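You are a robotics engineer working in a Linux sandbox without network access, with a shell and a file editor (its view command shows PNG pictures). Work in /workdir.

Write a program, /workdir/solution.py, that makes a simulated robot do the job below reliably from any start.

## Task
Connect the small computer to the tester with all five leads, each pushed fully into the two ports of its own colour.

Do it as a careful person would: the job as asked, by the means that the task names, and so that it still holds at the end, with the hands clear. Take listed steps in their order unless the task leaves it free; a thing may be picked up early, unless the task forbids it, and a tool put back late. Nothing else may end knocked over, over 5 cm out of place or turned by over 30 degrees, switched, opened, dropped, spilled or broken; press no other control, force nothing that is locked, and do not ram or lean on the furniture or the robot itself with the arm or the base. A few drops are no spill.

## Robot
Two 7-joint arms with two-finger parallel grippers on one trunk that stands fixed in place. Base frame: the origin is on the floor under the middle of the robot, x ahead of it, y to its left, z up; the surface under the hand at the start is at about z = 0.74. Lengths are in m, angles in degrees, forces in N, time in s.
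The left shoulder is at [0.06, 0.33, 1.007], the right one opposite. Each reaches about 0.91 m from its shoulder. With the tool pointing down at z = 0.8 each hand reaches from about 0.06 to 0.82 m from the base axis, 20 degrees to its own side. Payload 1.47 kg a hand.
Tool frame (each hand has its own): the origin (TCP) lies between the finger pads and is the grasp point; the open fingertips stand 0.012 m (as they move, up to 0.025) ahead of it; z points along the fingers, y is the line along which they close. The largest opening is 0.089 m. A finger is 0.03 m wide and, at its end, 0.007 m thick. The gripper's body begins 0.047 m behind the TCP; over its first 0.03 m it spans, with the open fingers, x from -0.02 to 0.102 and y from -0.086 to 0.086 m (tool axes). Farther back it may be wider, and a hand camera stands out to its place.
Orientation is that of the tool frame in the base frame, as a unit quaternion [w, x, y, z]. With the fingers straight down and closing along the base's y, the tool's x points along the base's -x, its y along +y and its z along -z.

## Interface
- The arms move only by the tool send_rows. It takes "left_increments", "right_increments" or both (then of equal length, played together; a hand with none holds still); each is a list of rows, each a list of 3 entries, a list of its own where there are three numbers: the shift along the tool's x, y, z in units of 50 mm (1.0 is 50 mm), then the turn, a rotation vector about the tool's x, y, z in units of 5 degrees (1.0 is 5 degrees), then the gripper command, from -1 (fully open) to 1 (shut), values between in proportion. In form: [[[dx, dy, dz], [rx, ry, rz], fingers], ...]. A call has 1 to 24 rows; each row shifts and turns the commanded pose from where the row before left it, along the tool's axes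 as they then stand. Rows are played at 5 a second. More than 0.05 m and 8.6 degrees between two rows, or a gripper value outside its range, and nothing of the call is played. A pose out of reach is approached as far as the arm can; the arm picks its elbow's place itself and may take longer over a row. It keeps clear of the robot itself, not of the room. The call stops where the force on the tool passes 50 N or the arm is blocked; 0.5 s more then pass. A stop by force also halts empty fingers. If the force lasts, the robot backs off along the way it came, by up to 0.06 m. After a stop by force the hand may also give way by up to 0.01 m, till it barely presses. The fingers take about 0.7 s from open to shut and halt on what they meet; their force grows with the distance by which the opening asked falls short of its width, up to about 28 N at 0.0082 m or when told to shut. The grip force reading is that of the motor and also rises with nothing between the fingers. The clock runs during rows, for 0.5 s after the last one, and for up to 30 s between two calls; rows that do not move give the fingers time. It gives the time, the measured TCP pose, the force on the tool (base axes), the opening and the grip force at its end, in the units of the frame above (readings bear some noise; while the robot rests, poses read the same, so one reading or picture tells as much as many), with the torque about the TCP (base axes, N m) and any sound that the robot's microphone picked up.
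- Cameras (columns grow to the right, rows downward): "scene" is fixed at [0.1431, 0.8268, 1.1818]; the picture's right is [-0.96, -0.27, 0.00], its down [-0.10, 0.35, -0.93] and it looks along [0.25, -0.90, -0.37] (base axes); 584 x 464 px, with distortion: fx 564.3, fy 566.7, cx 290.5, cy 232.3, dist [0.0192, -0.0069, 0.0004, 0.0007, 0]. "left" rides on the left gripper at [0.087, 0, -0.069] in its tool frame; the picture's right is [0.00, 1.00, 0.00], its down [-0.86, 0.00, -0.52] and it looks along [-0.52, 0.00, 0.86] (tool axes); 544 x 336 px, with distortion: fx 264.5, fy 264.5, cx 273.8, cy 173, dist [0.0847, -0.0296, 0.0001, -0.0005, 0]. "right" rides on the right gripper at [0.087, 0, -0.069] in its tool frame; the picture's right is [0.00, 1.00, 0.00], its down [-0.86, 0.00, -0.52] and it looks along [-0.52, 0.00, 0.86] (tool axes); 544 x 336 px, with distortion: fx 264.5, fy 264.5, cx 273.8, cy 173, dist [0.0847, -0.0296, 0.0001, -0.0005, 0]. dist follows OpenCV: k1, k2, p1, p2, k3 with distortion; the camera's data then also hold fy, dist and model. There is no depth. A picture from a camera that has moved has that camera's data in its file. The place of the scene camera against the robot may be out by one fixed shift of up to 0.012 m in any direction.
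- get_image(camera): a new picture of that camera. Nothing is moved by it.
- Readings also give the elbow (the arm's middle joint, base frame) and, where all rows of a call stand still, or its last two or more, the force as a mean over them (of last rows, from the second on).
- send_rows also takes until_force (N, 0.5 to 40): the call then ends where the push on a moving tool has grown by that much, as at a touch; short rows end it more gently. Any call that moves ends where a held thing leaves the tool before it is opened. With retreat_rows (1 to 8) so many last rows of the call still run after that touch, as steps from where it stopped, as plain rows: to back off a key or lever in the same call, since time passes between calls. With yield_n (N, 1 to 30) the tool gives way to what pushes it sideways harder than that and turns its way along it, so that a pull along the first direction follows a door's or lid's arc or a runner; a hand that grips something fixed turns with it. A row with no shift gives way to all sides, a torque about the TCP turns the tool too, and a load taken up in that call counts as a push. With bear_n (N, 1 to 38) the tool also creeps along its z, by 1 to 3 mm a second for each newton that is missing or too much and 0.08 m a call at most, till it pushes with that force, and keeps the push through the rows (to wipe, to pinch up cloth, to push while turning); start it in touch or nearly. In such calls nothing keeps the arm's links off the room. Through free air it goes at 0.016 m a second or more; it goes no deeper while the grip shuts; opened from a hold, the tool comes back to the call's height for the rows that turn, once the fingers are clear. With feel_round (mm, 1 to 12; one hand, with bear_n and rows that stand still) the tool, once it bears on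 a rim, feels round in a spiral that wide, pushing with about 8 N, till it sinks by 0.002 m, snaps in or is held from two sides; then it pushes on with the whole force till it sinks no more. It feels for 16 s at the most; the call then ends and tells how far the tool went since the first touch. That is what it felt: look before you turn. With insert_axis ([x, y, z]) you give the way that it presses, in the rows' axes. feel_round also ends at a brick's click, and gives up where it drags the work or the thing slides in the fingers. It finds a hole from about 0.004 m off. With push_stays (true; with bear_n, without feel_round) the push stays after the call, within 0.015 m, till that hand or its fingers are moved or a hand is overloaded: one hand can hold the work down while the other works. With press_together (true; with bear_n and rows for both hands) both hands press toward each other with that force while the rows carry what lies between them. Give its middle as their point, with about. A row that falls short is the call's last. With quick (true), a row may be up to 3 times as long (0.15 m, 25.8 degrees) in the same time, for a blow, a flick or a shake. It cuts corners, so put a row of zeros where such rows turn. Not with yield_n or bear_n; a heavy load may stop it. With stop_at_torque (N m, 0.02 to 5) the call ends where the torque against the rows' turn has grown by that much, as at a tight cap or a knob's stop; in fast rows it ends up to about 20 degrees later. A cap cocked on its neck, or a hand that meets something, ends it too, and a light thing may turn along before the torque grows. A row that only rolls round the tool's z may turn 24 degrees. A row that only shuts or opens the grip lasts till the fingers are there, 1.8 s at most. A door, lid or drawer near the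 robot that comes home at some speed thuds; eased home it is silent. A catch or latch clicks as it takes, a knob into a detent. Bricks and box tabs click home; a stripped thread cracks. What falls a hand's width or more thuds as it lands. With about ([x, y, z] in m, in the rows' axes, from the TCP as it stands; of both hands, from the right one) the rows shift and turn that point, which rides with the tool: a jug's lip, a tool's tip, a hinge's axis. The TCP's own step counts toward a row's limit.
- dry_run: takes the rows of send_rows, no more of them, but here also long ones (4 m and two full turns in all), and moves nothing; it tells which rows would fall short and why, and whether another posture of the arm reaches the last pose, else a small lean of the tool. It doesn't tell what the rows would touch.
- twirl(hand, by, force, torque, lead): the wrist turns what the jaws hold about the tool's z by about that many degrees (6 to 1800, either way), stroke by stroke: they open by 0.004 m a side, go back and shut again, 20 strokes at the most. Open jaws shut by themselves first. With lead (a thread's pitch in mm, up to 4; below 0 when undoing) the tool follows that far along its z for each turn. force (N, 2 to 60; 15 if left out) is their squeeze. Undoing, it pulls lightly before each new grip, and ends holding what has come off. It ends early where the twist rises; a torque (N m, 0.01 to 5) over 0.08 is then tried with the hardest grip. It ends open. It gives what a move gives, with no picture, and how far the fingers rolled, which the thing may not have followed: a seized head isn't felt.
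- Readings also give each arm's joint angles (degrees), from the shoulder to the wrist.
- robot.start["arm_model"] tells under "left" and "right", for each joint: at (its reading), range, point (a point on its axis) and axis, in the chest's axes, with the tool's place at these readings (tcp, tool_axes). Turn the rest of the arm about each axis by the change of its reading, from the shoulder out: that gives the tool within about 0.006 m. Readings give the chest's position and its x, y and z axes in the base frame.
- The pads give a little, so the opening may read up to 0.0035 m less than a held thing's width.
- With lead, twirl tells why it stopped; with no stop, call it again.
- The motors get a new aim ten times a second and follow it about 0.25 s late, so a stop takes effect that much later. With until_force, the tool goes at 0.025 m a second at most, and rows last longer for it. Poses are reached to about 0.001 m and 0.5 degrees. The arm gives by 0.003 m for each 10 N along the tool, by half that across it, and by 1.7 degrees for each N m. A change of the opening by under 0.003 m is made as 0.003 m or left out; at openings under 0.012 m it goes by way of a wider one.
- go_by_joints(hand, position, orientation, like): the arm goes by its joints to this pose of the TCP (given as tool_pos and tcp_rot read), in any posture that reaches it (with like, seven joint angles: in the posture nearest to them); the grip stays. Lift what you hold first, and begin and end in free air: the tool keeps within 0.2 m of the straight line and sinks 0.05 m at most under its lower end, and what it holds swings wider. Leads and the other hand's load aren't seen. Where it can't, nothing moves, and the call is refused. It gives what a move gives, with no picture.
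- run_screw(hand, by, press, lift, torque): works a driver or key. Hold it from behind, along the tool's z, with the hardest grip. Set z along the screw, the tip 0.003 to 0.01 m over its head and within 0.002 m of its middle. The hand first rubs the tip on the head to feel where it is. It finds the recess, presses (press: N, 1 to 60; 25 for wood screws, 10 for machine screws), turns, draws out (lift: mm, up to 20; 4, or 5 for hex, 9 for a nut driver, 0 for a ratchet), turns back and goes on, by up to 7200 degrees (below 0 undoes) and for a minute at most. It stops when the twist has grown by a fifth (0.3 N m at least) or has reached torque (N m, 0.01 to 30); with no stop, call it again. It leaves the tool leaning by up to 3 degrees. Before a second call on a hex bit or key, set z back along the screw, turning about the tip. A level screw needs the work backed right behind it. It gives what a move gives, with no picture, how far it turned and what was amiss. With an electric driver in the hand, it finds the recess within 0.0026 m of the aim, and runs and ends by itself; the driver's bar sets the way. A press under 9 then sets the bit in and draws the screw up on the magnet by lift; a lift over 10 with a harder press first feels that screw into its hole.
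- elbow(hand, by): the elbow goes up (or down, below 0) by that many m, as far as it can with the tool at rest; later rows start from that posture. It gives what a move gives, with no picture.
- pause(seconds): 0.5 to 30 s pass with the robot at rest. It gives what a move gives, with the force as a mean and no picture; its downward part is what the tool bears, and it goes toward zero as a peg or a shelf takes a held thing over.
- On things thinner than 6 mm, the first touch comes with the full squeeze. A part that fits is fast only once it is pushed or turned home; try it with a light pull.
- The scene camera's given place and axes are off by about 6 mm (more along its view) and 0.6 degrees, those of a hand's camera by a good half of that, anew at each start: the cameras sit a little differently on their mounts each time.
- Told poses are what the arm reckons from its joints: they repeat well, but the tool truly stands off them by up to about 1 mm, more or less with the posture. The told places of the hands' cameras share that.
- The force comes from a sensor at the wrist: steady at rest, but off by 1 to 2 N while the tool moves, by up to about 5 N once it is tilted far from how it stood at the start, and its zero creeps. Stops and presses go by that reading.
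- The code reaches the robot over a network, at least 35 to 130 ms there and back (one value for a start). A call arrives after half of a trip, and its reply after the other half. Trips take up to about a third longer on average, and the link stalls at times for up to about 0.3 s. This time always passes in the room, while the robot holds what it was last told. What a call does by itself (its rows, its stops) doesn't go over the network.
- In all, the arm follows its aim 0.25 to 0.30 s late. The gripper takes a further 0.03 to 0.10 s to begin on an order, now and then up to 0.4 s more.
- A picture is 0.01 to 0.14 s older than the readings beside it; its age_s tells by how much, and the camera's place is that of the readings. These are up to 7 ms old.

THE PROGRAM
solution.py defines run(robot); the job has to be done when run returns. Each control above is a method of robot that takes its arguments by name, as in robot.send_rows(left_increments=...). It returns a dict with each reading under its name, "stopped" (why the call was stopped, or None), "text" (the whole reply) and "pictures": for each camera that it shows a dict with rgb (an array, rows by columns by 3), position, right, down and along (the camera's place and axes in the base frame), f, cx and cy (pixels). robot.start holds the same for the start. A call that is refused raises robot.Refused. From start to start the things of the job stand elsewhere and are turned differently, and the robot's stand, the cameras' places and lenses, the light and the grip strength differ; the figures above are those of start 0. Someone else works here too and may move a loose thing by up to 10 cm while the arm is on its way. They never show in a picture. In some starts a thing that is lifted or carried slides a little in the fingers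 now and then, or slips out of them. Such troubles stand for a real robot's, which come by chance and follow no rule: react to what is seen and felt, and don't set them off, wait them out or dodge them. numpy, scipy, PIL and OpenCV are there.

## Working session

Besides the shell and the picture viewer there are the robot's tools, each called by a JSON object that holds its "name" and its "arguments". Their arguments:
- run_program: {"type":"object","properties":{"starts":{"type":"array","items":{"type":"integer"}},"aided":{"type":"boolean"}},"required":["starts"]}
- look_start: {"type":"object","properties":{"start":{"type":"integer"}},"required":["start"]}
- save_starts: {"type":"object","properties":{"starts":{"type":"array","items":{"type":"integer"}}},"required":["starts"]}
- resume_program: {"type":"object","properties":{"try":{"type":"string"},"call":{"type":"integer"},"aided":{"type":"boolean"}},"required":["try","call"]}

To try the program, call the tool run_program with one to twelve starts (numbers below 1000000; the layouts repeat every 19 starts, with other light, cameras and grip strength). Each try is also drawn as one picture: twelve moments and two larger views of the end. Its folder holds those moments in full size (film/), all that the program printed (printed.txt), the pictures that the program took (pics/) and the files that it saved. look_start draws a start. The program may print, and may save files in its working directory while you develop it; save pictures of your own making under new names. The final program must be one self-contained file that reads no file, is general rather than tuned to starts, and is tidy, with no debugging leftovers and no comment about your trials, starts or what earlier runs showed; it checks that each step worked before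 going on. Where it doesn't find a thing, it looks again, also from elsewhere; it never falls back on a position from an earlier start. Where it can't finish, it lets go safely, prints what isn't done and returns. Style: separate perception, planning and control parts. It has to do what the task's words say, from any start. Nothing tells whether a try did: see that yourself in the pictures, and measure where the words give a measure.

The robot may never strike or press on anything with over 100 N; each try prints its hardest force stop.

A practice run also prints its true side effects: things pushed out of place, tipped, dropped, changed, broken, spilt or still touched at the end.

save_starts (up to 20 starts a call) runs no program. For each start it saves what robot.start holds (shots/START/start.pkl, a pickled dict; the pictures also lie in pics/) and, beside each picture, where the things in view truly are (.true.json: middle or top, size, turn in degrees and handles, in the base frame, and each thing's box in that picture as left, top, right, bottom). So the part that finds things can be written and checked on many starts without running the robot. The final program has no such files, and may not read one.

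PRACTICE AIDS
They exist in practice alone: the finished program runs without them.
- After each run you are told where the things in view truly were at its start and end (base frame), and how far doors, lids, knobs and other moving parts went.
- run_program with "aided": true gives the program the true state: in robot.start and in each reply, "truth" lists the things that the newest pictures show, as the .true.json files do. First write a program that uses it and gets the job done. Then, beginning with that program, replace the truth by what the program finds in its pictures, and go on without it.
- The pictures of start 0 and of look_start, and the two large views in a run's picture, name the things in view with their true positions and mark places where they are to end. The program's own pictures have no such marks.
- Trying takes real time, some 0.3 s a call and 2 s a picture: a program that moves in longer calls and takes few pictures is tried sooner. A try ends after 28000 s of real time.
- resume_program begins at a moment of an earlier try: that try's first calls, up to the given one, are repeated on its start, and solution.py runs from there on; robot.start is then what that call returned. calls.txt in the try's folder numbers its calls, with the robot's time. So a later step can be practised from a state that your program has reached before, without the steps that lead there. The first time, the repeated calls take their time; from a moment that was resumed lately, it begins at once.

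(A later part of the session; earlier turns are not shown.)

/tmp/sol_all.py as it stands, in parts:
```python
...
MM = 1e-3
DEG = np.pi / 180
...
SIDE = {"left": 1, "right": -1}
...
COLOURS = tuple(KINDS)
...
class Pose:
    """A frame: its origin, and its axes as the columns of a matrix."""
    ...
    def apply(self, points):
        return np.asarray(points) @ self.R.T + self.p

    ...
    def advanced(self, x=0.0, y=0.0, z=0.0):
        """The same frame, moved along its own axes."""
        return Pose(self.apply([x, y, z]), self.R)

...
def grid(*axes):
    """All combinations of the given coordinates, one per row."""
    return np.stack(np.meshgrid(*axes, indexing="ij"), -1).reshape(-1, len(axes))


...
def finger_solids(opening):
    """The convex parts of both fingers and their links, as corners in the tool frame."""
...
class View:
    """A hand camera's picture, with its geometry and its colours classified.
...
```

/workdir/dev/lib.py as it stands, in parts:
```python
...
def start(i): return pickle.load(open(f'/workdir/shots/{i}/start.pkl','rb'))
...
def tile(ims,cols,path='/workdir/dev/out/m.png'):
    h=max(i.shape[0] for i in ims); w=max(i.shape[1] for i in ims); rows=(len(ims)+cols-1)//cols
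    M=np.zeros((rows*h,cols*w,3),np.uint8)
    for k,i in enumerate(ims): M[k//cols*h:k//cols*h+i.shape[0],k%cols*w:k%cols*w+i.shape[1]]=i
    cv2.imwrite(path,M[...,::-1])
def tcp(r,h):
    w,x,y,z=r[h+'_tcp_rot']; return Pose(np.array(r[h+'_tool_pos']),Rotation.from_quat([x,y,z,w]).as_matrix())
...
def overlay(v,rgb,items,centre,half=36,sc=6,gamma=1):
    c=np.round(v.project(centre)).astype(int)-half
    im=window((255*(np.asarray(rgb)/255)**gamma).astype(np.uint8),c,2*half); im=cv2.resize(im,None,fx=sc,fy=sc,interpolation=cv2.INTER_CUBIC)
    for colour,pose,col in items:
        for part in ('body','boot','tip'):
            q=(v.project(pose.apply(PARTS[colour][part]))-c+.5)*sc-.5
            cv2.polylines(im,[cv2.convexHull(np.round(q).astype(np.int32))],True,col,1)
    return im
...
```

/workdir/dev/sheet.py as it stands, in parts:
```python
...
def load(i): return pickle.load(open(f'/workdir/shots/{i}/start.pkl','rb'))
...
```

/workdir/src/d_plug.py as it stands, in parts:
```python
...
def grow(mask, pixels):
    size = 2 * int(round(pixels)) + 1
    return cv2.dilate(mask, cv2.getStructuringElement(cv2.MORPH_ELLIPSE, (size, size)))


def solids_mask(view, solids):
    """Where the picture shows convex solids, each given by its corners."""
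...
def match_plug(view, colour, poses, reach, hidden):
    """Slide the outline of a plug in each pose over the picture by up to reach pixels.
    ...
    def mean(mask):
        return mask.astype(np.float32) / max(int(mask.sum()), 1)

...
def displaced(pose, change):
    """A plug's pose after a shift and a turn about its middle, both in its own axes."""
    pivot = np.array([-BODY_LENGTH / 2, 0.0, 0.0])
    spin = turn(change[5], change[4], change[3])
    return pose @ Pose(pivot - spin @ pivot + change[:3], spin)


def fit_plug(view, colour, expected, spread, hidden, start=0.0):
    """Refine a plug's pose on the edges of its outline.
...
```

View /workdir/dev/out/m.png

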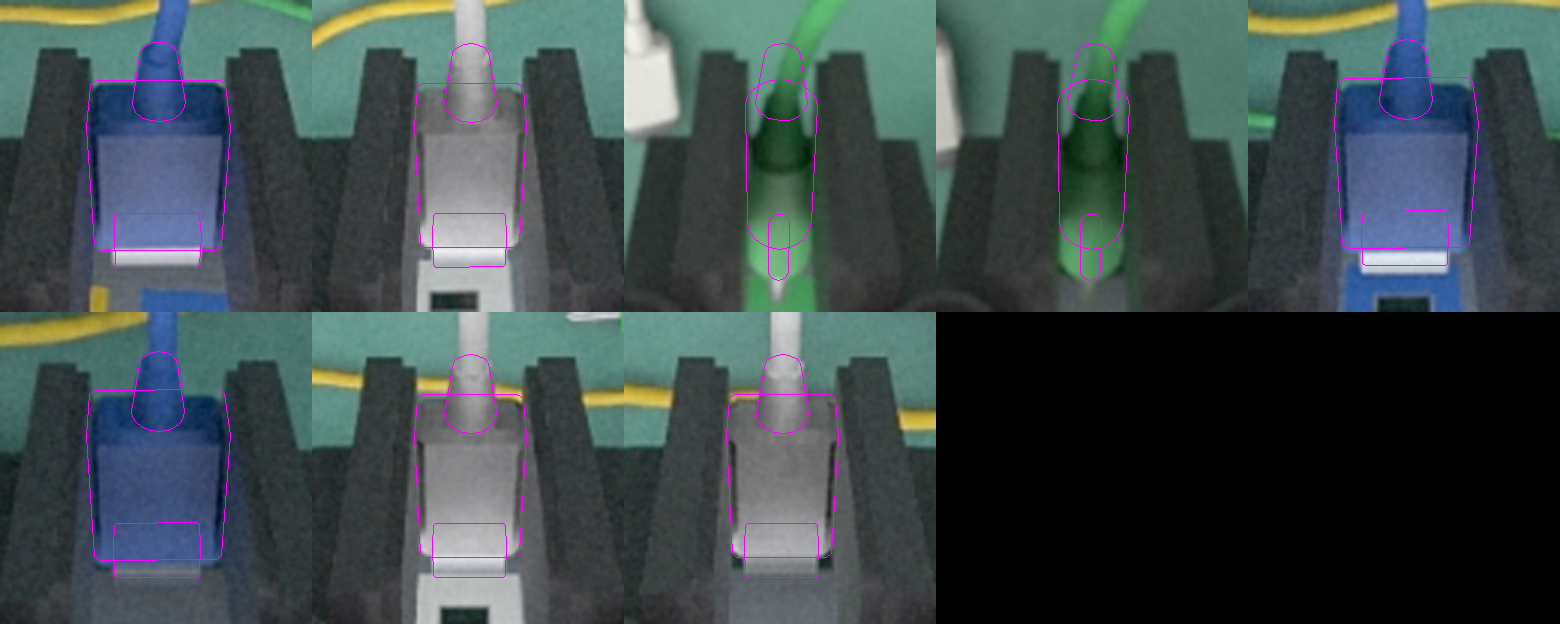

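```bash
cd /workdir/dev && python - <<'EOF'
from lib import *
s=start(0); m=s['arm_model']
print(m.keys())
for h in ('left','right'):
    a=m[h]; print(type(a), a.keys() if isinstance(a,dict) else '')
    for k,v in a.items():
        if isinstance(v,list) and isinstance(v[0],dict):
            for j in v: print(j)
        else: print(k,v)
print([np.round(start(i)['chest position'],3).tolist() for i in (0,1,2,5,15)])
EOF
grep -n "short\|reach" ../runs/011_start15/calls.txt | head; sed -n 1,12p ../runs/011_start15/calls.txt | cut -c1-200
```

```text
dict_keys(['left', 'right'])
<class 'dict'> dict_keys(['at', 'range', 'point', 'axis', 'slides', 'tcp', 'tool_axes'])
at [37.66, -19.66, -14.48, 115.77, -4.9, 83.36, -155.39]
range [[-175.0, 175.0], [-116.0, 118.0], [-175.0, 175.0], [-3.0, 181.0], [-175.0, 175.0], [-95.0, 178.0], [-175.0, 175.0]]
point [[0.06, 0.33, 0.0], [0.06, 0.33, 0.0], [-0.018, 0.3902, 0.2759], [0.0279, 0.3714, 0.293], [0.3481, 0.2322, 0.33], [0.3481, 0.2322, 0.33], [0.4172, 0.2007, 0.2329]]
axis [[0.0, 0.0, -1.0], [0.611, 0.7916, 0.0], [0.2664, -0.2056, -0.9417], [0.4053, 0.9103, -0.0841], [-0.9034, 0.4129, 0.116], [0.4158, 0.9095, 0.0008], [0.0001, -0.0009, 1.0]]
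slides [False, False, False, False, False, False, False]
tcp [0.4172, 0.2008, 0.0831]
tool_axes [[-1.0, -0.0006, 0.0001], [-0.0006, 1.0, 0.0009], [-0.0001, 0.0009, -1.0]]
<class 'dict'> dict_keys(['at', 'range', 'point', 'axis', 'slides', 'tcp', 'tool_axes'])
at [81.76, -26.95, -49.29, 122.17, -20.61, 77.01, -139.48]
range [[-175.0, 175.0], [-116.0, 118.0], [-175.0, 175.0], [-3.0, 181.0], [-175.0, 175.0], [-95.0, 178.0], [-175.0, 175.0]]
point [[0.06, -0.33, 0.0], [0.06, -0.33, 0.0], [0.041, -0.4614, 0.2612], [0.0847, -0.4369, 0.2767], [0.3684, -0.23, 0.2705], [0.3684, -0.23, 0.2705], [0.4261, -0.1805, 0.1735]]
axis [[0.0, 0.0, 1.0], [-0.9897, 0.1433, 0.0], [-0.065, -0.4486, 0.8914], [-0.5486, 0.7622, 0.3436], [0.7402, 0.6339, -0.2244], [-0.6504, 0.7596, 0.0006], [0.0, 0.0007, -1.0]]
slides [False, False, False, False, False, False, False]
tcp [0.4261, -0.1804, 0.0237]
tool_axes [[-1.0, -0.0008, 0.0], [-0.0008, 1.0, 0.0007], [0.0, 0.0007, -1.0]]
[[-0.0, 0.0, 1.007], [0.0, -0.0, 1.007], [0.0, 0.0, 1.007], [-0.0, -0.0, 1.007], [0.0, -0.0, 1.007]]
1 2.1 s send_rows
2 2.2 s get_image
3 4.6 s send_rows
4 6.8 s send_rows
5 6.9 s get_image
6 9.4 s send_rows
7 9.6 s get_image
8 12.6 s send_rows
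9 12.7 s get_image
10 16.4 s send_rows
11 19.6 s send_rows
12 19.7 s get_image
```

```bash
cd /workdir/dev && python - <<'EOF'
from lib import *
for d in sorted(glob.glob('../runs/01[01]_start*')):
    L=pickle.load(open(d+'/log.pkl','rb'))
    for h in SIDE:
        J=np.array([e['readings'][h+'_joint angles'] for e in L if e.get('cam')==h]); E=np.array([e['readings'][h+'_elbow'] for e in L if e.get('cam')==h])
        print(d[8:],h,J.min(0).round().astype(int),J.max(0).round().astype(int),E[:,2].min())
L=pickle.load(open('../runs/011_start15/log.pkl','rb'))
for e in L:
    if e.get('cam')=='right' and e['n']>205: r=e['readings']; print(e['n'],e['tag'],r['right_tool_pos'],round(tcp(r,'right').heading/DEG),r['right_joint angles'],r['text'][:0],r['stopped'])
EOF
```

```text
010_start11 left [ -32  -60  -18  117  -30   18 -172] [ 46  18  52 178  26  81 -40] 1.1901
010_start11 right [  -8  -53  -67  105  -58   26 -172] [ 88  15  -6 174  13  86 -68] 1.199
010_start13 left [ -72  -51  -88   92  -59   28 -172] [111  23  98 171  42  88  72] 1.224
010_start13 right [ -16  -22  -58  101  -32   21 -173] [ 70  18  27 159  14  83 -65] 1.272
010_start15 left [ -42  -37  -32   20  -49   27 -175] [ 61  71  59 148  12 107 -35] 1.0661
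010_start15 right [-175  -46  -38   61  -53   36 -176] [ 56  48 156 140  29 103 -54] 1.1811
010_start17 left [-154  -38   12   71  -54   20 -175] [ 36  47 156 160  28  98 -46] 1.1792
010_start17 right [ -21  -43  -95   76  -55   28 -175] [ 96  32  16 155  22  94 -71] 1.225
010_start3 left [ -34  -49  -49  115  -31   17 -174] [ 72  16  54 174  30  81 -33] 1.232
010_start3 right [ -18  -59  -73   99  -58   25 -173] [ 91  20  39 175  33  88 -18] 1.1932
010_start5 left [-130  -38  -26  108  -24   16 -172] [ 57  32 152 169  34  83 -54] 1.245
010_start5 right [ -34  -48  -90  118  -61   26 -175] [113  10  32 170   6  83 -21] 1.211
010_start9 left [-127  -32   -1   95  -56   32 -167] [ 48  33 155 161  21  84 -47] 1.2311
010_start9 right [ -13  -57 -108   79  -65   26 -176] [123  13  16 174  19 100 -58] 1.1729
011_start11 left [ -20  -60  -23  103  -30   18 -172] [ 48  18  42 178  25  82 -39] 1.191
011_start11 right [  -2  -53  -67  101  -58   26 -175] [ 88  20 -15 174  18  88 -54] 1.1999
011_start15 left [ -78  -36  -31   37  -51   28 -175] [ 61  62  92 148  12 109 -25] 1.1159
011_start15 right [-176  -56  -38   64  -54   35 -176] [ 56  48 175 140  62 102  35] 1.1639
011_start3 left [  -5  -47  -50  106  -31   18 -175] [ 73  16  30 175  13  84 -34] 1.245
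011_start3 right [ -14  -50  -73  126  -57   26 -169] [ 91   4  26 175  18  82 -33] 1.2209
011_start9 left [-146  -32   -1   82  -56   32 -175] [ 48  33 152 160  28  90 -48] 1.2309
011_start9 right [   7  -57 -124   77  -65   27 -175] [161  13  -9 173  19 100 -53] 1.174
210 A white [0.5535, -0.2623, 0.8466] -2 [-146.4, -13.5, 153.8, 124.2, 8.1, 40.0, -175.5]  None
212 B white [0.5928, -0.2639, 0.8012] -2 [-161.0, -24.0, 167.9, 116.4, 7.0, 36.3, -175.2]  None
232 over [0.5503, -0.323, 0.9404] -19 [-153.7, -26.7, 144.0, 89.4, 18.7, 91.1, -174.4]  None
234 close green [0.5956, -0.2454, 0.8417] -88 [-131.2, -29.6, 136.7, 108.3, 20.4, 51.6, -95.4]  None
239 A green [0.5467, -0.3066, 0.8471] -2 [-172.5, -10.4, 175.4, 126.7, 0.5, 39.1, -175.2]  None
241 B green [0.5872, -0.3065, 0.8017] -2 [-171.3, -22.1, 173.9, 118.8, 2.3, 35.3, -176.4]  None
245 over [0.5505, -0.3228, 0.9404] -19 [-155.7, -26.3, 146.5, 89.3, 17.7, 91.0, -173.5]  None
247 over [0.4366, -0.4404, 0.9388] -36 [-153.8, -5.9, 132.1, 115.3, 10.0, 82.4, -169.3]  None
249 over [0.6001, -0.4802, 0.9397] -36 [-175.4, -44.9, 139.6, 63.6, 29.1, 102.0, -175.2]  None
252 close yellow [0.5576, -0.4603, 0.8432] 90 [-132.0, -54.7, 99.7, 110.5, 61.0, 73.9, 35.3]  None
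255 over [0.5523, -0.3221, 0.9393] -19 [-151.1, -28.4, 140.2, 88.6, 20.7, 91.9, -175.4]  None
257 over [0.4353, -0.4406, 0.9391] -36 [-146.8, -6.6, 124.9, 115.3, 10.5, 82.7, -170.0]  None
259 over [0.5918, -0.4801, 0.9399] -36 [-175.3, -42.1, 141.4, 67.4, 27.0, 100.1, -175.5]  None
262 close yellow [0.5515, -0.4615, 0.8427] 90 [-131.2, -55.6, 98.4, 111.7, 62.0, 74.7, 34.2]  None
265 over [0.5523, -0.3226, 0.9408] -19 [-150.9, -28.2, 139.8, 88.7, 20.9, 91.9, -175.5]  None
267 over [0.436, -0.44, 0.939] -36 [-150.2, -6.5, 128.5, 115.1, 10.1, 82.8, -169.5]  None
269 over [0.5933, -0.4803, 0.9405] -36 [-176.4, -41.9, 143.3, 66.8, 26.0, 100.0, -174.7]  None
272 close yellow [0.552, -0.4617, 0.8422] 90 [-131.3, -56.1, 98.3, 111.5, 62.3, 75.1, 33.8]  None
275 end [0.5522, -0.3217, 0.9399] -19 [-150.8, -28.3, 139.8, 88.8, 20.9, 91.8, -175.4]  None
```

```bash
cd /workdir && cat >> src/d_plug.py <<'EOF'

def measure_held(view, colour, held, sag):
    """A held plug's pose in the tool frame, near the expected one; None if it is not seen.

    sag tells how far up or down the plug may have slid between the fingers.
    """
    expected, clear = view.tool @ held, np.zeros(view.shape, np.uint8)
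    fingers = grow(solids_mask(view, [view.tool.apply(part) for part in finger_solids(view.opening)]), 3)
    starts = grid(np.arange(-14, 19, 2) * MM, [0.0], [0.0], [0.0], [0.0], [0.0])
    scores = [match_plug(view, colour, [displaced(expected, start)], 0, clear)[0] for start in starts]
    spread = np.array([6 * MM, 0.3 * MM, sag, 0.1 * DEG, 0.1 * DEG, 0.3 * DEG])
    change, agreeing = fit_plug(view, colour, expected, spread, fingers, starts[np.argmax(scores)])
    return change, agreeing, max(scores)

EOF
cd dev && cat > h3.py <<'EOF'
from lib import *
ims=[];R={c:[] for c in COLOURS}; rng=np.random.default_rng(0); tt=[]
for d in sorted(glob.glob('../runs/01[01]_start*')):
    L=pickle.load(open(d+'/log.pkl','rb')); S=[e for e in L if e['tag']=='state'][0]
    for e in L:
        if e['tag'][:2] in('A ','B '):
            col=e['tag'][2:]; v=View(e['picture'],S['mounts'][e['cam']=='right'],e['readings'][e['cam']+'_width']); held=Pose(*e['held'])
            off=rng.uniform(-8,8); t=time.time()
            ch,ag,sc=measure_held(v,col,held.advanced(x=off*MM),0.05*MM); tt.append(time.time()-t)
            c=ch*[1e3,1e3,1e3,57.3,57.3,57.3]; c[0]+=off; R[col].append(np.r_[c[:2],ag,sc])
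            if abs(c[0]-1)>2 or ag<0.3:
                print(d[8:],e['n'],e['tag'],c,round(ag,2),round(sc,2))
                P=displaced(v.tool@held.advanced(x=off*MM),ch)
                ims.append(overlay(v,e['picture']['rgb'],[(col,P,(255,0,255))],P.apply([-.016,0,0]),half=52,sc=3,gamma=.7))
for c in COLOURS: r=np.array(R[c]); print(c,len(r),np.median(r,0),r.std(0),r.min(0))
print(np.mean(tt)); tile(ims[:15],5)
EOF
python h3.py
```

```text
010_start11 39 A green [-1.14 -0.15 -0.    0.   -0.01  0.01] 0.79 0.89
010_start11 41 B green [-1.05 -0.1  -0.    0.   -0.01  0.06] 0.83 0.93
010_start11 109 A red [-1.27  0.05 -0.   -0.   -0.01 -0.01] 0.66 0.68
010_start13 23 A white [ 8.16 -0.12  0.   -0.    0.    0.05] 0.27 0.19
010_start13 67 A blue [-2.29 -0.09 -0.   -0.   -0.01  0.19] 0.68 0.59
010_start13 69 B blue [-2.1  -0.11 -0.    0.   -0.01  0.21] 0.74 0.67
010_start13 139 A white [12.93  0.09  0.   -0.    0.   -0.03] 0.27 0.34
010_start13 158 B green [ 9.13 -0.44  0.   -0.   -0.    0.06] 0.0 0.97
010_start15 42 A red [-1.97 -0.03 -0.   -0.   -0.01  0.04] 0.7 0.49
010_start15 44 B red [-1.31 -0.01 -0.    0.   -0.01  0.03] 0.58 0.92
010_start15 159 A white [ 0.92 -0.06  0.   -0.   -0.    0.03] 0.29 0.31
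010_start17 25 A white [10.38 -0.15  0.    0.    0.   -0.02] 0.27 0.26
010_start17 40 A red [-2.1  -0.05 -0.    0.   -0.01  0.08] 0.7 0.83
010_start17 42 B red [-2.43 -0.06 -0.   -0.   -0.01  0.03] 0.71 0.9
010_start17 78 A green [-1.14 -0.17 -0.    0.   -0.    0.05] 0.74 0.88
010_start17 80 B green [-1.2  -0.1  -0.    0.   -0.01  0.05] 0.64 0.84
010_start17 143 B yellow [ 1.74  0.02  0.    0.    0.   -0.04] 0.26 0.92
010_start17 161 A white [-10.54   0.42   0.    -0.    -0.    -0.16] 0.0 0.31
010_start3 23 A white [11.54  0.    0.    0.    0.   -0.  ] 0.26 0.23
010_start3 57 A red [-2.06 -0.03 -0.   -0.   -0.01  0.03] 0.75 0.93
010_start3 59 B red [-2.33 -0.04 -0.    0.   -0.01  0.  ] 0.68 0.93
010_start3 173 A green [ 7.39  0.13 -0.   -0.   -0.01  0.01] 0.51 0.43
010_start3 175 B green [ 8.07 -0.01 -0.   -0.   -0.   -0.08] 0.56 1.0
010_start5 65 A blue [-2.61 -0.05 -0.    0.   -0.    0.17] 0.69 0.65
010_start5 67 B blue [-2.59 -0.04 -0.   -0.   -0.01  0.18] 0.74 0.67
010_start5 83 A white [11.38 -0.02  0.   -0.   -0.    0.01] 0.16 0.28
010_start5 102 A green [-1.38 -0.16 -0.   -0.   -0.01  0.01] 0.81 0.83
010_start5 104 B green [-1.45 -0.08 -0.   -0.   -0.01  0.1 ] 0.79 0.77
010_start9 40 A red [-1.41 -0.07 -0.    0.   -0.01  0.03] 0.6 0.63
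010_start9 42 B red [-1.36 -0.06 -0.    0.   -0.01  0.02] 0.72 0.87
010_start9 59 B blue [-1.01 -0.04 -0.   -0.   -0.01  0.12] 0.71 0.69
010_start9 76 A green [-1.27 -0.1   0.    0.   -0.    0.01] 0.67 0.83
010_start9 78 B green [-1.13 -0.07 -0.   -0.   -0.    0.  ] 0.79 0.86
010_start9 118 B red [-2.97 -0.05 -0.    0.   -0.01 -0.03] 0.61 0.99
011_start11 207 B yellow [ 1.73 -0.03  0.    0.    0.   -0.02] 0.29 0.93
011_start15 48 A red [-1.53 -0.08 -0.    0.   -0.01  0.05] 0.59 0.39
011_start15 50 B red [-1.4  -0.07 -0.    0.   -0.01  0.06] 0.7 0.94
011_start15 160 A red [-1.79  0.   -0.   -0.   -0.01  0.01] 0.62 0.66
011_start15 184 A blue [-1.16  0.09 -0.    0.   -0.03 -0.06] 0.56 0.57
011_start15 210 A white [-0.1   0.01 -0.    0.   -0.   -0.03] 0.24 0.22
011_start15 239 A green [-1.36  0.04  0.   -0.   -0.01  0.01] 0.59 0.88
011_start3 77 A red [-1.71 -0.06 -0.   -0.   -0.01  0.02] 0.7 0.82
011_start3 79 B red [-1.7  -0.03 -0.    0.   -0.    0.05] 0.73 0.96
011_start3 106 B blue [-1.49  0.   -0.    0.   -0.    0.12] 0.67 0.68
011_start3 173 A white [ 9.41  0.17  0.   -0.    0.01 -0.04] 0.28 0.2
011_start3 217 A red [-1.24  0.07 -0.   -0.   -0.01  0.01] 0.6 0.71
011_start3 243 A blue [-1.09 -0.02 -0.   -0.   -0.01 -0.04] 0.64 0.64
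011_start9 23 A white [27.82  0.    0.    0.    0.   -0.  ] 0.31 0.27
011_start9 52 A red [-2.16 -0.08 -0.    0.   -0.01  0.03] 0.64 0.61
011_start9 54 B red [-2.17 -0.07 -0.    0.   -0.01 -0.  ] 0.68 0.82
011_start9 144 A blue [-1.08  0.02 -0.   -0.   -0.02  0.01] 0.61 0.64
011_start9 146 B blue [-1.73 -0.02 -0.    0.   -0.01 -0.02] 0.65 0.95
011_start9 172 A white [ 1.32  0.06 -0.    0.   -0.   -0.04] 0.3 0.23
red 42 [-0.93 -0.03  0.63  0.88] [0.81 0.05 0.06 0.17] [-2.97 -0.11  0.5   0.39]
yellow 28 [ 0.91 -0.01  0.75  0.78] [0.85 0.06 0.21 0.11] [-0.32 -0.12  0.26  0.66]
green 26 [-0.71 -0.08  0.77  0.9 ] [2.92 0.1  0.18 0.12] [-1.45 -0.44  0.    0.43]
blue 42 [-0.16 -0.02  0.66  0.66] [1.29 0.05 0.14 0.15] [-2.61 -0.11  0.4   0.48]
white 44 [ 1.2  -0.01  0.45  0.27] [5.47 0.11 0.23 0.05] [-10.54  -0.15   0.     0.13]
0.08264398181831444
```

View /workdir/dev/out/m.png

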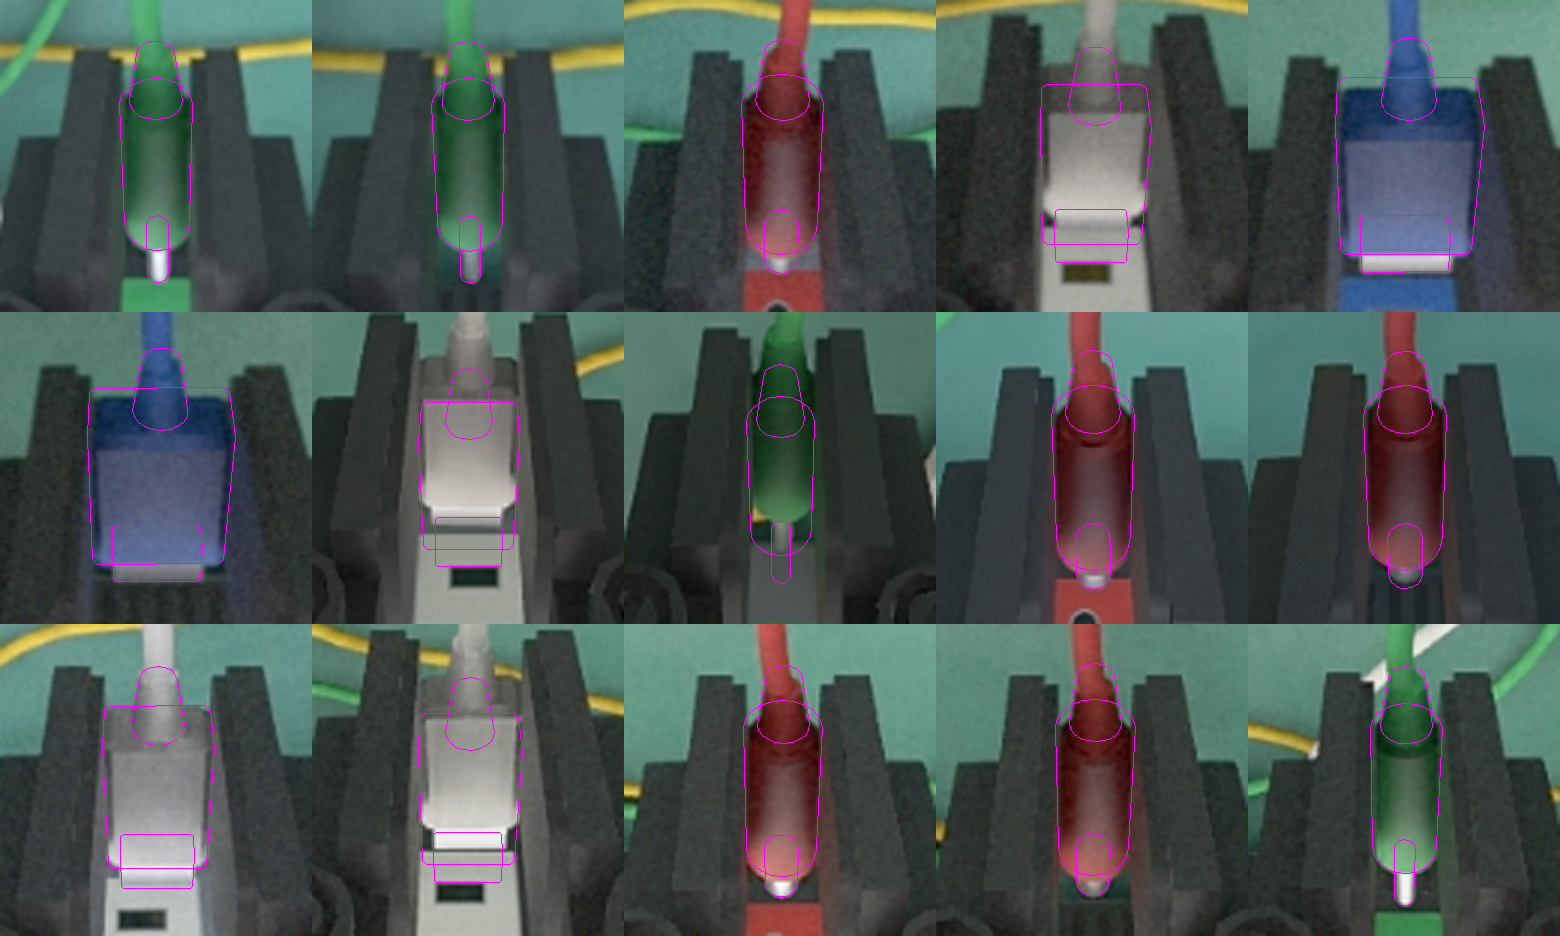

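```bash
cd /workdir && ls -la . src dev && cat src/a_head.py src/b_view.py
```

```text
.:
total 84
drwxr-xr-x  8 agent agent  4096 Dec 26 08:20 .
drwxr-xr-x 22 root  root   4096 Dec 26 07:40 ..
drwxr-xr-x  3 agent agent  4096 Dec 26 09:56 dev
drwxr-xr-x  2 agent agent  4096 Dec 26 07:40 pics
drwxr-xr-x 35 agent agent  4096 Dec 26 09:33 runs
drwxr-xr-x 21 agent agent  4096 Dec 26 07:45 shots
-rw-r--r--  1 agent agent 51558 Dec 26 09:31 solution.py
drwxr-xr-x  2 agent agent  4096 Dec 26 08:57 src
drwxr-xr-x  3 agent agent  4096 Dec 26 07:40 start0

dev:
total 160
drwxr-xr-x 3 agent agent 4096 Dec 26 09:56 .
drwxr-xr-x 8 agent agent 4096 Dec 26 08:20 ..
-rw-r--r-- 1 agent agent 2322 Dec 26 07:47 base.py
-rwxr-xr-x 1 agent agent  203 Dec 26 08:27 build.sh
-rw-r--r-- 1 agent agent 1376 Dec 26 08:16 c1.py
-rw-r--r-- 1 agent agent  935 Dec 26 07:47 e1.py
-rw-r--r-- 1 agent agent 1309 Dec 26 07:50 e2.py
-rw-r--r-- 1 agent agent 2286 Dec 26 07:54 e3.py
-rw-r--r-- 1 agent agent  975 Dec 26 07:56 e4.py
-rw-r--r-- 1 agent agent 2818 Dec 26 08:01 e5.py
-rw-r--r-- 1 agent agent  615 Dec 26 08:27 e6.py
-rw-r--r-- 1 agent agent 1317 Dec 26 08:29 e7.py
-rw-r--r-- 1 agent agent 5025 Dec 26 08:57 e8.py
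-rw-r--r-- 1 agent agent 5702 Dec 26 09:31 e9.py
-rw-r--r-- 1 agent agent 1136 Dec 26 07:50 g1.py
-rw-r--r-- 1 agent agent  388 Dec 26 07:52 g2.py
-rw-r--r-- 1 agent agent 3353 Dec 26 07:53 g3.py
-rw-r--r-- 1 agent agent 1218 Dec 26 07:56 g4.py
-rw-r--r-- 1 agent agent  969 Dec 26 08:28 g5.py
-rw-r--r-- 1 agent agent 1700 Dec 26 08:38 g6.py
-rw-r--r-- 1 agent agent  687 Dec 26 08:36 g7.py
-rw-r--r-- 1 agent agent  937 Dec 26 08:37 g8.py
-rw-r--r-- 1 agent agent  772 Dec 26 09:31 h1.py
-rw-r--r-- 1 agent agent 1003 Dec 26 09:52 h2.py
-rw-r--r-- 1 agent agent 1079 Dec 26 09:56 h3.py
-rw-r--r-- 1 agent agent  945 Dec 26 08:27 harness.py
-rw-r--r-- 1 agent agent 1901 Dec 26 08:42 lib.py
-rw-r--r-- 1 agent agent  612 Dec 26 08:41 mk.py
-rw-r--r-- 1 agent agent  739 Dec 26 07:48 mont.py
drwxr-xr-x 2 agent agent 4096 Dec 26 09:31 out
-rw-r--r-- 1 agent agent  888 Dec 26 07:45 sheet.py
-rw-r--r-- 1 agent agent  588 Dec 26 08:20 t1.py
-rw-r--r-- 1 agent agent 1389 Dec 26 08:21 t2.py
-rw-r--r-- 1 agent agent 1718 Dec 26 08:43 t3.py
-rw-r--r-- 1 agent agent  532 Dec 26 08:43 t4.py
-rw-r--r-- 1 agent agent  587 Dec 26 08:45 t5.py
-rw-r--r-- 1 agent agent  919 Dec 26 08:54 t6.py
-rw-r--r-- 1 agent agent  696 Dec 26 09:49 v1.py

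src:
total 68
drwxr-xr-x 2 agent agent  4096 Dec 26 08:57 .
drwxr-xr-x 8 agent agent  4096 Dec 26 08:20 ..
-rw-r--r-- 1 agent agent  6022 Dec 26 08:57 a_head.py
-rw-r--r-- 1 agent agent  5329 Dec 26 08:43 b_view.py
-rw-r--r-- 1 agent agent  8177 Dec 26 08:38 c_panel.py
-rw-r--r-- 1 agent agent 12805 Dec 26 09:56 d_plug.py
-rw-r--r-- 1 agent agent  8579 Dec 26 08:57 e_plan.py
-rw-r--r-- 1 agent agent  4804 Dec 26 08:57 g_arm.py
"""Connect the small computer to the tester with five coloured leads.

Each hand serves the device on its own side. Over and over it looks down at the
mat, picks the loose plug that is best placed, measures the plug in its fingers
and the port on the panel, and presses the plug home. A plug that cannot be
taken squarely is first moved to a clear spot. At the end every port is checked.

The file has four parts: facts and geometry, perception, planning, control.
"""
from dataclasses import dataclass, field, replace
from functools import lru_cache

import cv2
import numpy as np
from scipy.optimize import least_squares, linear_sum_assignment
from scipy.spatial.transform import Rotation

# ==============================================================================
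# Facts and geometry (metres and radians)
# ==============================================================================

MM = 1e-3
DEG = np.pi / 180
UP = np.array([0.0, 0.0, 1.0])
SIDE = {"left": 1, "right": -1}

TABLE_Z = 0.74
PORT_HEIGHT = 40 * MM
PORT_PITCH = 43 * MM
PATCH_WIDTH, PATCH_HEIGHT = 32.6 * MM, 26.8 * MM
CASE_WIDTH, CASE_DEPTH = 0.25, 0.18
TESTER_HEIGHT, COMPUTER_HEIGHT = 0.122, 0.080

BODY_LENGTH = 28 * MM
BOOT_LENGTH = 9 * MM
CORD_LENGTH = 0.44

MAX_OPENING = 0.0888
FINGER_REACH = 25.2 * MM
FINGER_HALF_WIDTH = 15 * MM
FINGER_THICKNESS = 7 * MM
PAD_END, PAD_HALF_WIDTH = 11.3 * MM, 14.5 * MM
CAMERA_TILT = 31.14 * DEG
WRIST_MIDDLE = 100 * DEG
SHOULDER = np.array([0.06, 0.33])
EASY_JOINTS = [20, -15, 0, 115, 0, 80, -130]
ROW_TIME = 0.2


@dataclass(frozen=True)
class PlugKind:
    """The sizes of a plug: its coloured body, its metal tip and its cord."""

    width: float
    height: float
    tip_length: float
    tip_width: float
    tip_height: float
    cord: float
    is_round: bool


KINDS = {
    "red": PlugKind(11.6 * MM, 11.6 * MM, 10 * MM, 5.5 * MM, 5.5 * MM, 4.5 * MM, True),
    "yellow": PlugKind(14.5 * MM, 13 * MM, 13 * MM, 11.7 * MM, 8 * MM, 5 * MM, False),
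    "green": PlugKind(10.6 * MM, 10.6 * MM, 14 * MM, 3.5 * MM, 3.5 * MM, 3.5 * MM, True),
    "blue": PlugKind(20 * MM, 10 * MM, 9 * MM, 14 * MM, 4.5 * MM, 4.5 * MM, False),
    "white": PlugKind(15.8 * MM, 9 * MM, 9 * MM, 12 * MM, 4.5 * MM, 4 * MM, False),
}
COLOURS = tuple(KINDS)


@dataclass(frozen=True, eq=False)
class Pose:
    """A frame: its origin, and its axes as the columns of a matrix."""

    p: np.ndarray
    R: np.ndarray

    def __matmul__(self, other):
        return Pose(self.p + self.R @ other.p, self.R @ other.R)

    def inverse(self):
        return Pose(-self.R.T @ self.p, self.R.T)

    def apply(self, points):
        return np.asarray(points) @ self.R.T + self.p

    def shifted(self, offset):
        """The same frame, moved by an offset given in the base frame."""
        return Pose(self.p + offset, self.R)

    def advanced(self, x=0.0, y=0.0, z=0.0):
        """The same frame, moved along its own axes."""
        return Pose(self.apply([x, y, z]), self.R)

    @property
    def heading(self):
        """The yaw of the frame, taken from its y axis."""
        return np.arctan2(-self.R[0, 1], self.R[1, 1])


def turn(yaw=0.0, pitch=0.0, roll=0.0):
    """Axes with x pointing along yaw and raised by pitch, rolled about x."""
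    cy, sy, cp, sp = np.cos(yaw), np.sin(yaw), np.cos(pitch), np.sin(pitch)
    cr, sr = np.cos(roll), np.sin(roll)
    return (np.array([[cy, -sy, 0], [sy, cy, 0], [0, 0, 1]])
            @ np.array([[cp, 0, -sp], [0, 1, 0], [sp, 0, cp]])
            @ np.array([[1, 0, 0], [0, cr, -sr], [0, sr, cr]]))


def tool_axes(yaw=0.0, tilt=0.0, lean=0.0):
    """Fingers down with the camera behind them, tilted forward and leant sideways."""
    return turn(yaw, 0.0, lean) @ turn(0.0, tilt) @ np.diag([-1.0, 1.0, -1.0])


CAMERA_IN_TOOL = Pose(np.array([86.6, 0.0, -68.85]) * MM, turn(0.0, CAMERA_TILT) @ turn(90 * DEG))


def wrap(angle, middle=0.0):
    return (angle - middle + np.pi) % (2 * np.pi) - np.pi + middle


def ramp(value, zero, one):
    return np.clip((value - zero) / (one - zero), 0.0, 1.0)


def grid(*axes):
    """All combinations of the given coordinates, one per row."""
    return np.stack(np.meshgrid(*axes, indexing="ij"), -1).reshape(-1, len(axes))


def box_corners(low, high):
    return grid(*zip(low, high))


def finger_solids(opening):
    """The convex parts of both fingers and their links, as corners in the tool frame."""
    drawn_in = 12 * (opening / MAX_OPENING) ** 2
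    parts = [box_corners([-15, 0, -12], [15, 7, 25]), box_corners([-12, 6, -20], [12, 14, 15]),
             np.r_[grid([-14, 14], [0, 17], [-16]), grid([-9, 9], [-4, 53], [-38])],
             box_corners([-9, 0, -62], [9, 53, -38])]
    return [(part + [0, opening / 2 / MM, -drawn_in]) * [MM, side * MM, MM]
            for part in parts for side in (1, -1)]


@dataclass
class Panel:
    """A device's port panel. Its frame sits on the middle port, x pointing in."""

    place: np.ndarray  # x, y, z, yaw
    colours: tuple  # from the robot's right to its left
    height: float
    seated: set = field(default_factory=set)

    @property
    def pose(self):
        return Pose(self.place[:3], turn(self.place[3]))

    @property
    def table_z(self):
        return self.place[2] - PORT_HEIGHT

    def port(self, colour):
        return self.pose.advanced(y=(self.colours.index(colour) - 2) * PORT_PITCH)

    def case(self):
        """The low and high corners of the device in the panel's frame."""
        return (np.array([0.0, -CASE_WIDTH / 2, -PORT_HEIGHT]),
                np.array([CASE_DEPTH, CASE_WIDTH / 2, self.height - PORT_HEIGHT]))


@dataclass
class Plug:
    """A plug. Its frame sits in the middle of the body's front, x toward the tip."""

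    colour: str
    pose: Pose
    score: float = 1.0
    cord: np.ndarray = None  # points along its cord as far as it was seen

    @property
    def kind(self):
        return KINDS[self.colour]

    @property
    def middle(self):
        return self.pose.apply([-BODY_LENGTH / 2, 0.0, 0.0])


# ==============================================================================
# Perception
# ==============================================================================

def sample(image, pixels):
    """Bilinear samples of an image at pixel positions; zero outside of it."""
    flat = np.asarray(pixels, np.float32).reshape(-1, 2)
    padded = np.zeros(((len(flat) // 256 + 1) * 256, 2), np.float32)
    padded[:len(flat)] = flat
    values = cv2.remap(image, padded.reshape(-1, 256, 2), None, cv2.INTER_LINEAR)
    values = values.reshape((-1,) + image.shape[2:])[:len(flat)]
    return values.reshape(np.shape(pixels)[:-1] + image.shape[2:])


class View:
    """A hand camera's picture, with its geometry and its colours classified.

    mount is the camera's offset from its told place: a shift and a rotation
    vector, both in the camera's axes.
    """

    def __init__(self, picture, mount, opening=MAX_OPENING):
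        self.opening = opening
        self.rgb = cv2.GaussianBlur(np.asarray(picture["rgb"], np.float32), (0, 0), 0.6)
        self.shape = self.rgb.shape[:2]
        self.focal = np.array([picture["f"], picture.get("fy", picture["f"])])
        self.centre = np.array([picture["cx"], picture["cy"]])
        self.distortion = np.asarray(picture.get("dist", np.zeros(5)), float)
        u, _, v = np.linalg.svd(np.array([picture[k] for k in ("right", "down", "along")]).T)
        self.told = Pose(np.asarray(picture["position"], float), u @ v)
        self.tool = self.told @ CAMERA_IN_TOOL.inverse()
        self.camera = self.mounted(mount)
        self._classify()

    def mounted(self, mount):
        return self.told @ Pose(mount[:3], Rotation.from_rotvec(mount[3:]).as_matrix())

    def _classify(self):
        """Colours are judged against the mat's, which cancels cast and exposure."""
        logs = np.log(self.rgb + 4)
        few = logs[::3, ::3].reshape(-1, 3)
        redness, blueness = few[:, 0] - few[:, 1], few[:, 2] - few[:, 1]
        is_mat = (redness < -0.3) & (abs(blueness + 0.12) < 0.22) & (few[:, 1] > 3.8)
        mat = np.median(few[is_mat], axis=0) if is_mat.sum() > 200 else np.log([70, 120, 106])
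        logs = logs - mat.astype(np.float32)
        a, b = logs[..., 0] - logs[..., 1], logs[..., 2] - logs[..., 1]
        self.light = np.exp(logs[..., 1])
        lit = ramp(self.rgb.max(axis=-1), 14, 30)
        self.grey = ramp(np.hypot(a - 0.52, b - 0.13), 0.32, 0.2)
        self.mat = ramp(np.hypot(0.5 * (a - 0.03), b), 0.19, 0.11) * lit
        self.metal = (1 - self.mat) * self.grey * ramp(self.light, 0.3, 0.5)
        self.colour = {
            "red": ramp(a, 0.68, 1.1) * ramp(abs(b - 0.05), 0.45, 0.3) * lit,
            "yellow": ramp(b, -0.25, -0.7) * ramp(a, 0.15, 0.4) * lit,
            "green": ramp(b, -0.1, -0.3) * ramp(a, 0.2, 0.03) * lit,
            "blue": ramp(b, 0.27, 0.55) * ramp(a, 0.36, 0.2) * lit,
            "white": self.grey * ramp(self.light, 1.05, 1.4),
        }

    def project(self, points, camera=None):
        camera = camera or self.camera
        local = (np.asarray(points) - camera.p) @ camera.R
        xy = np.clip(local[..., :2] / np.maximum(local[..., 2:], 1e-3), -1.4, 1.4)
        x, y = xy[..., 0], xy[..., 1]
        k1, k2, p1, p2, k3 = self.distortion
        r2 = x * x + y * y
        scale = 1 + r2 * (k1 + r2 * (k2 + r2 * k3))
        bent = np.stack([x * scale + 2 * p1 * x * y + p2 * (r2 + 2 * x * x),
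                         y * scale + p1 * (r2 + 2 * y * y) + 2 * p2 * x * y], -1)
        return bent * self.focal + self.centre

    def on_plane(self, pixels, z):
        """The points at height z that the pixels show."""
        bent = (np.asarray(pixels, float).reshape(-1, 1, 2) - self.centre) / self.focal
        xy = cv2.undistortPoints(bent, np.eye(3), self.distortion).reshape(-1, 2)
        rays = np.c_[xy, np.ones(len(xy))] @ self.camera.R.T
        return self.camera.p + rays * (z - self.camera.p[2]) / np.minimum(rays[:, 2:], -1e-3)

    def contains(self, pixels, margin=1.0):
        limit = np.array(self.shape[::-1]) - 1 - margin
        return ((pixels >= margin) & (pixels <= limit)).all(axis=-1)

    def pixels_per_metre(self, point):
        return self.focal[0] / ((point - self.camera.p) @ self.camera.R[:, 2])


def find_edges(view, inside, pixels, normals, reach):
    """Along each normal, find where the map `inside` ends.

    Returns the offsets in pixels, set on the steepest change of colour, and
    whether an edge was found.
    """
    step = 0.25
    offsets = np.arange(-reach - 2, reach + 2 + step, step)
    lines = pixels[:, None] + offsets[None, :, None] * normals[:, None]
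    rgb, member = sample(view.rgb, lines), sample(inside, lines)
    slope = np.linalg.norm(rgb[:, 10:-6] - rgb[:, 6:-10], axis=-1)
    drop = np.clip(member[:, :-16] - member[:, 16:], 0.0, 0.6)
    rows = np.arange(len(pixels))
    best = np.clip((slope * drop).argmax(axis=1), 1, slope.shape[1] - 2)
    near = np.exp(-0.5 * ((np.arange(slope.shape[1]) - best[:, None]) * step / 1.2) ** 2)
    weight = near * slope ** 3 + 1e-9
    found = (weight * offsets[8:-8]).sum(axis=1) / weight.sum(axis=1)
    good = (drop[rows, best] > 0.35) & (slope[rows, best] > 3.5) & (abs(found) < reach - 0.3)
    return found, good & view.contains(pixels + found[:, None] * normals, 3)
```

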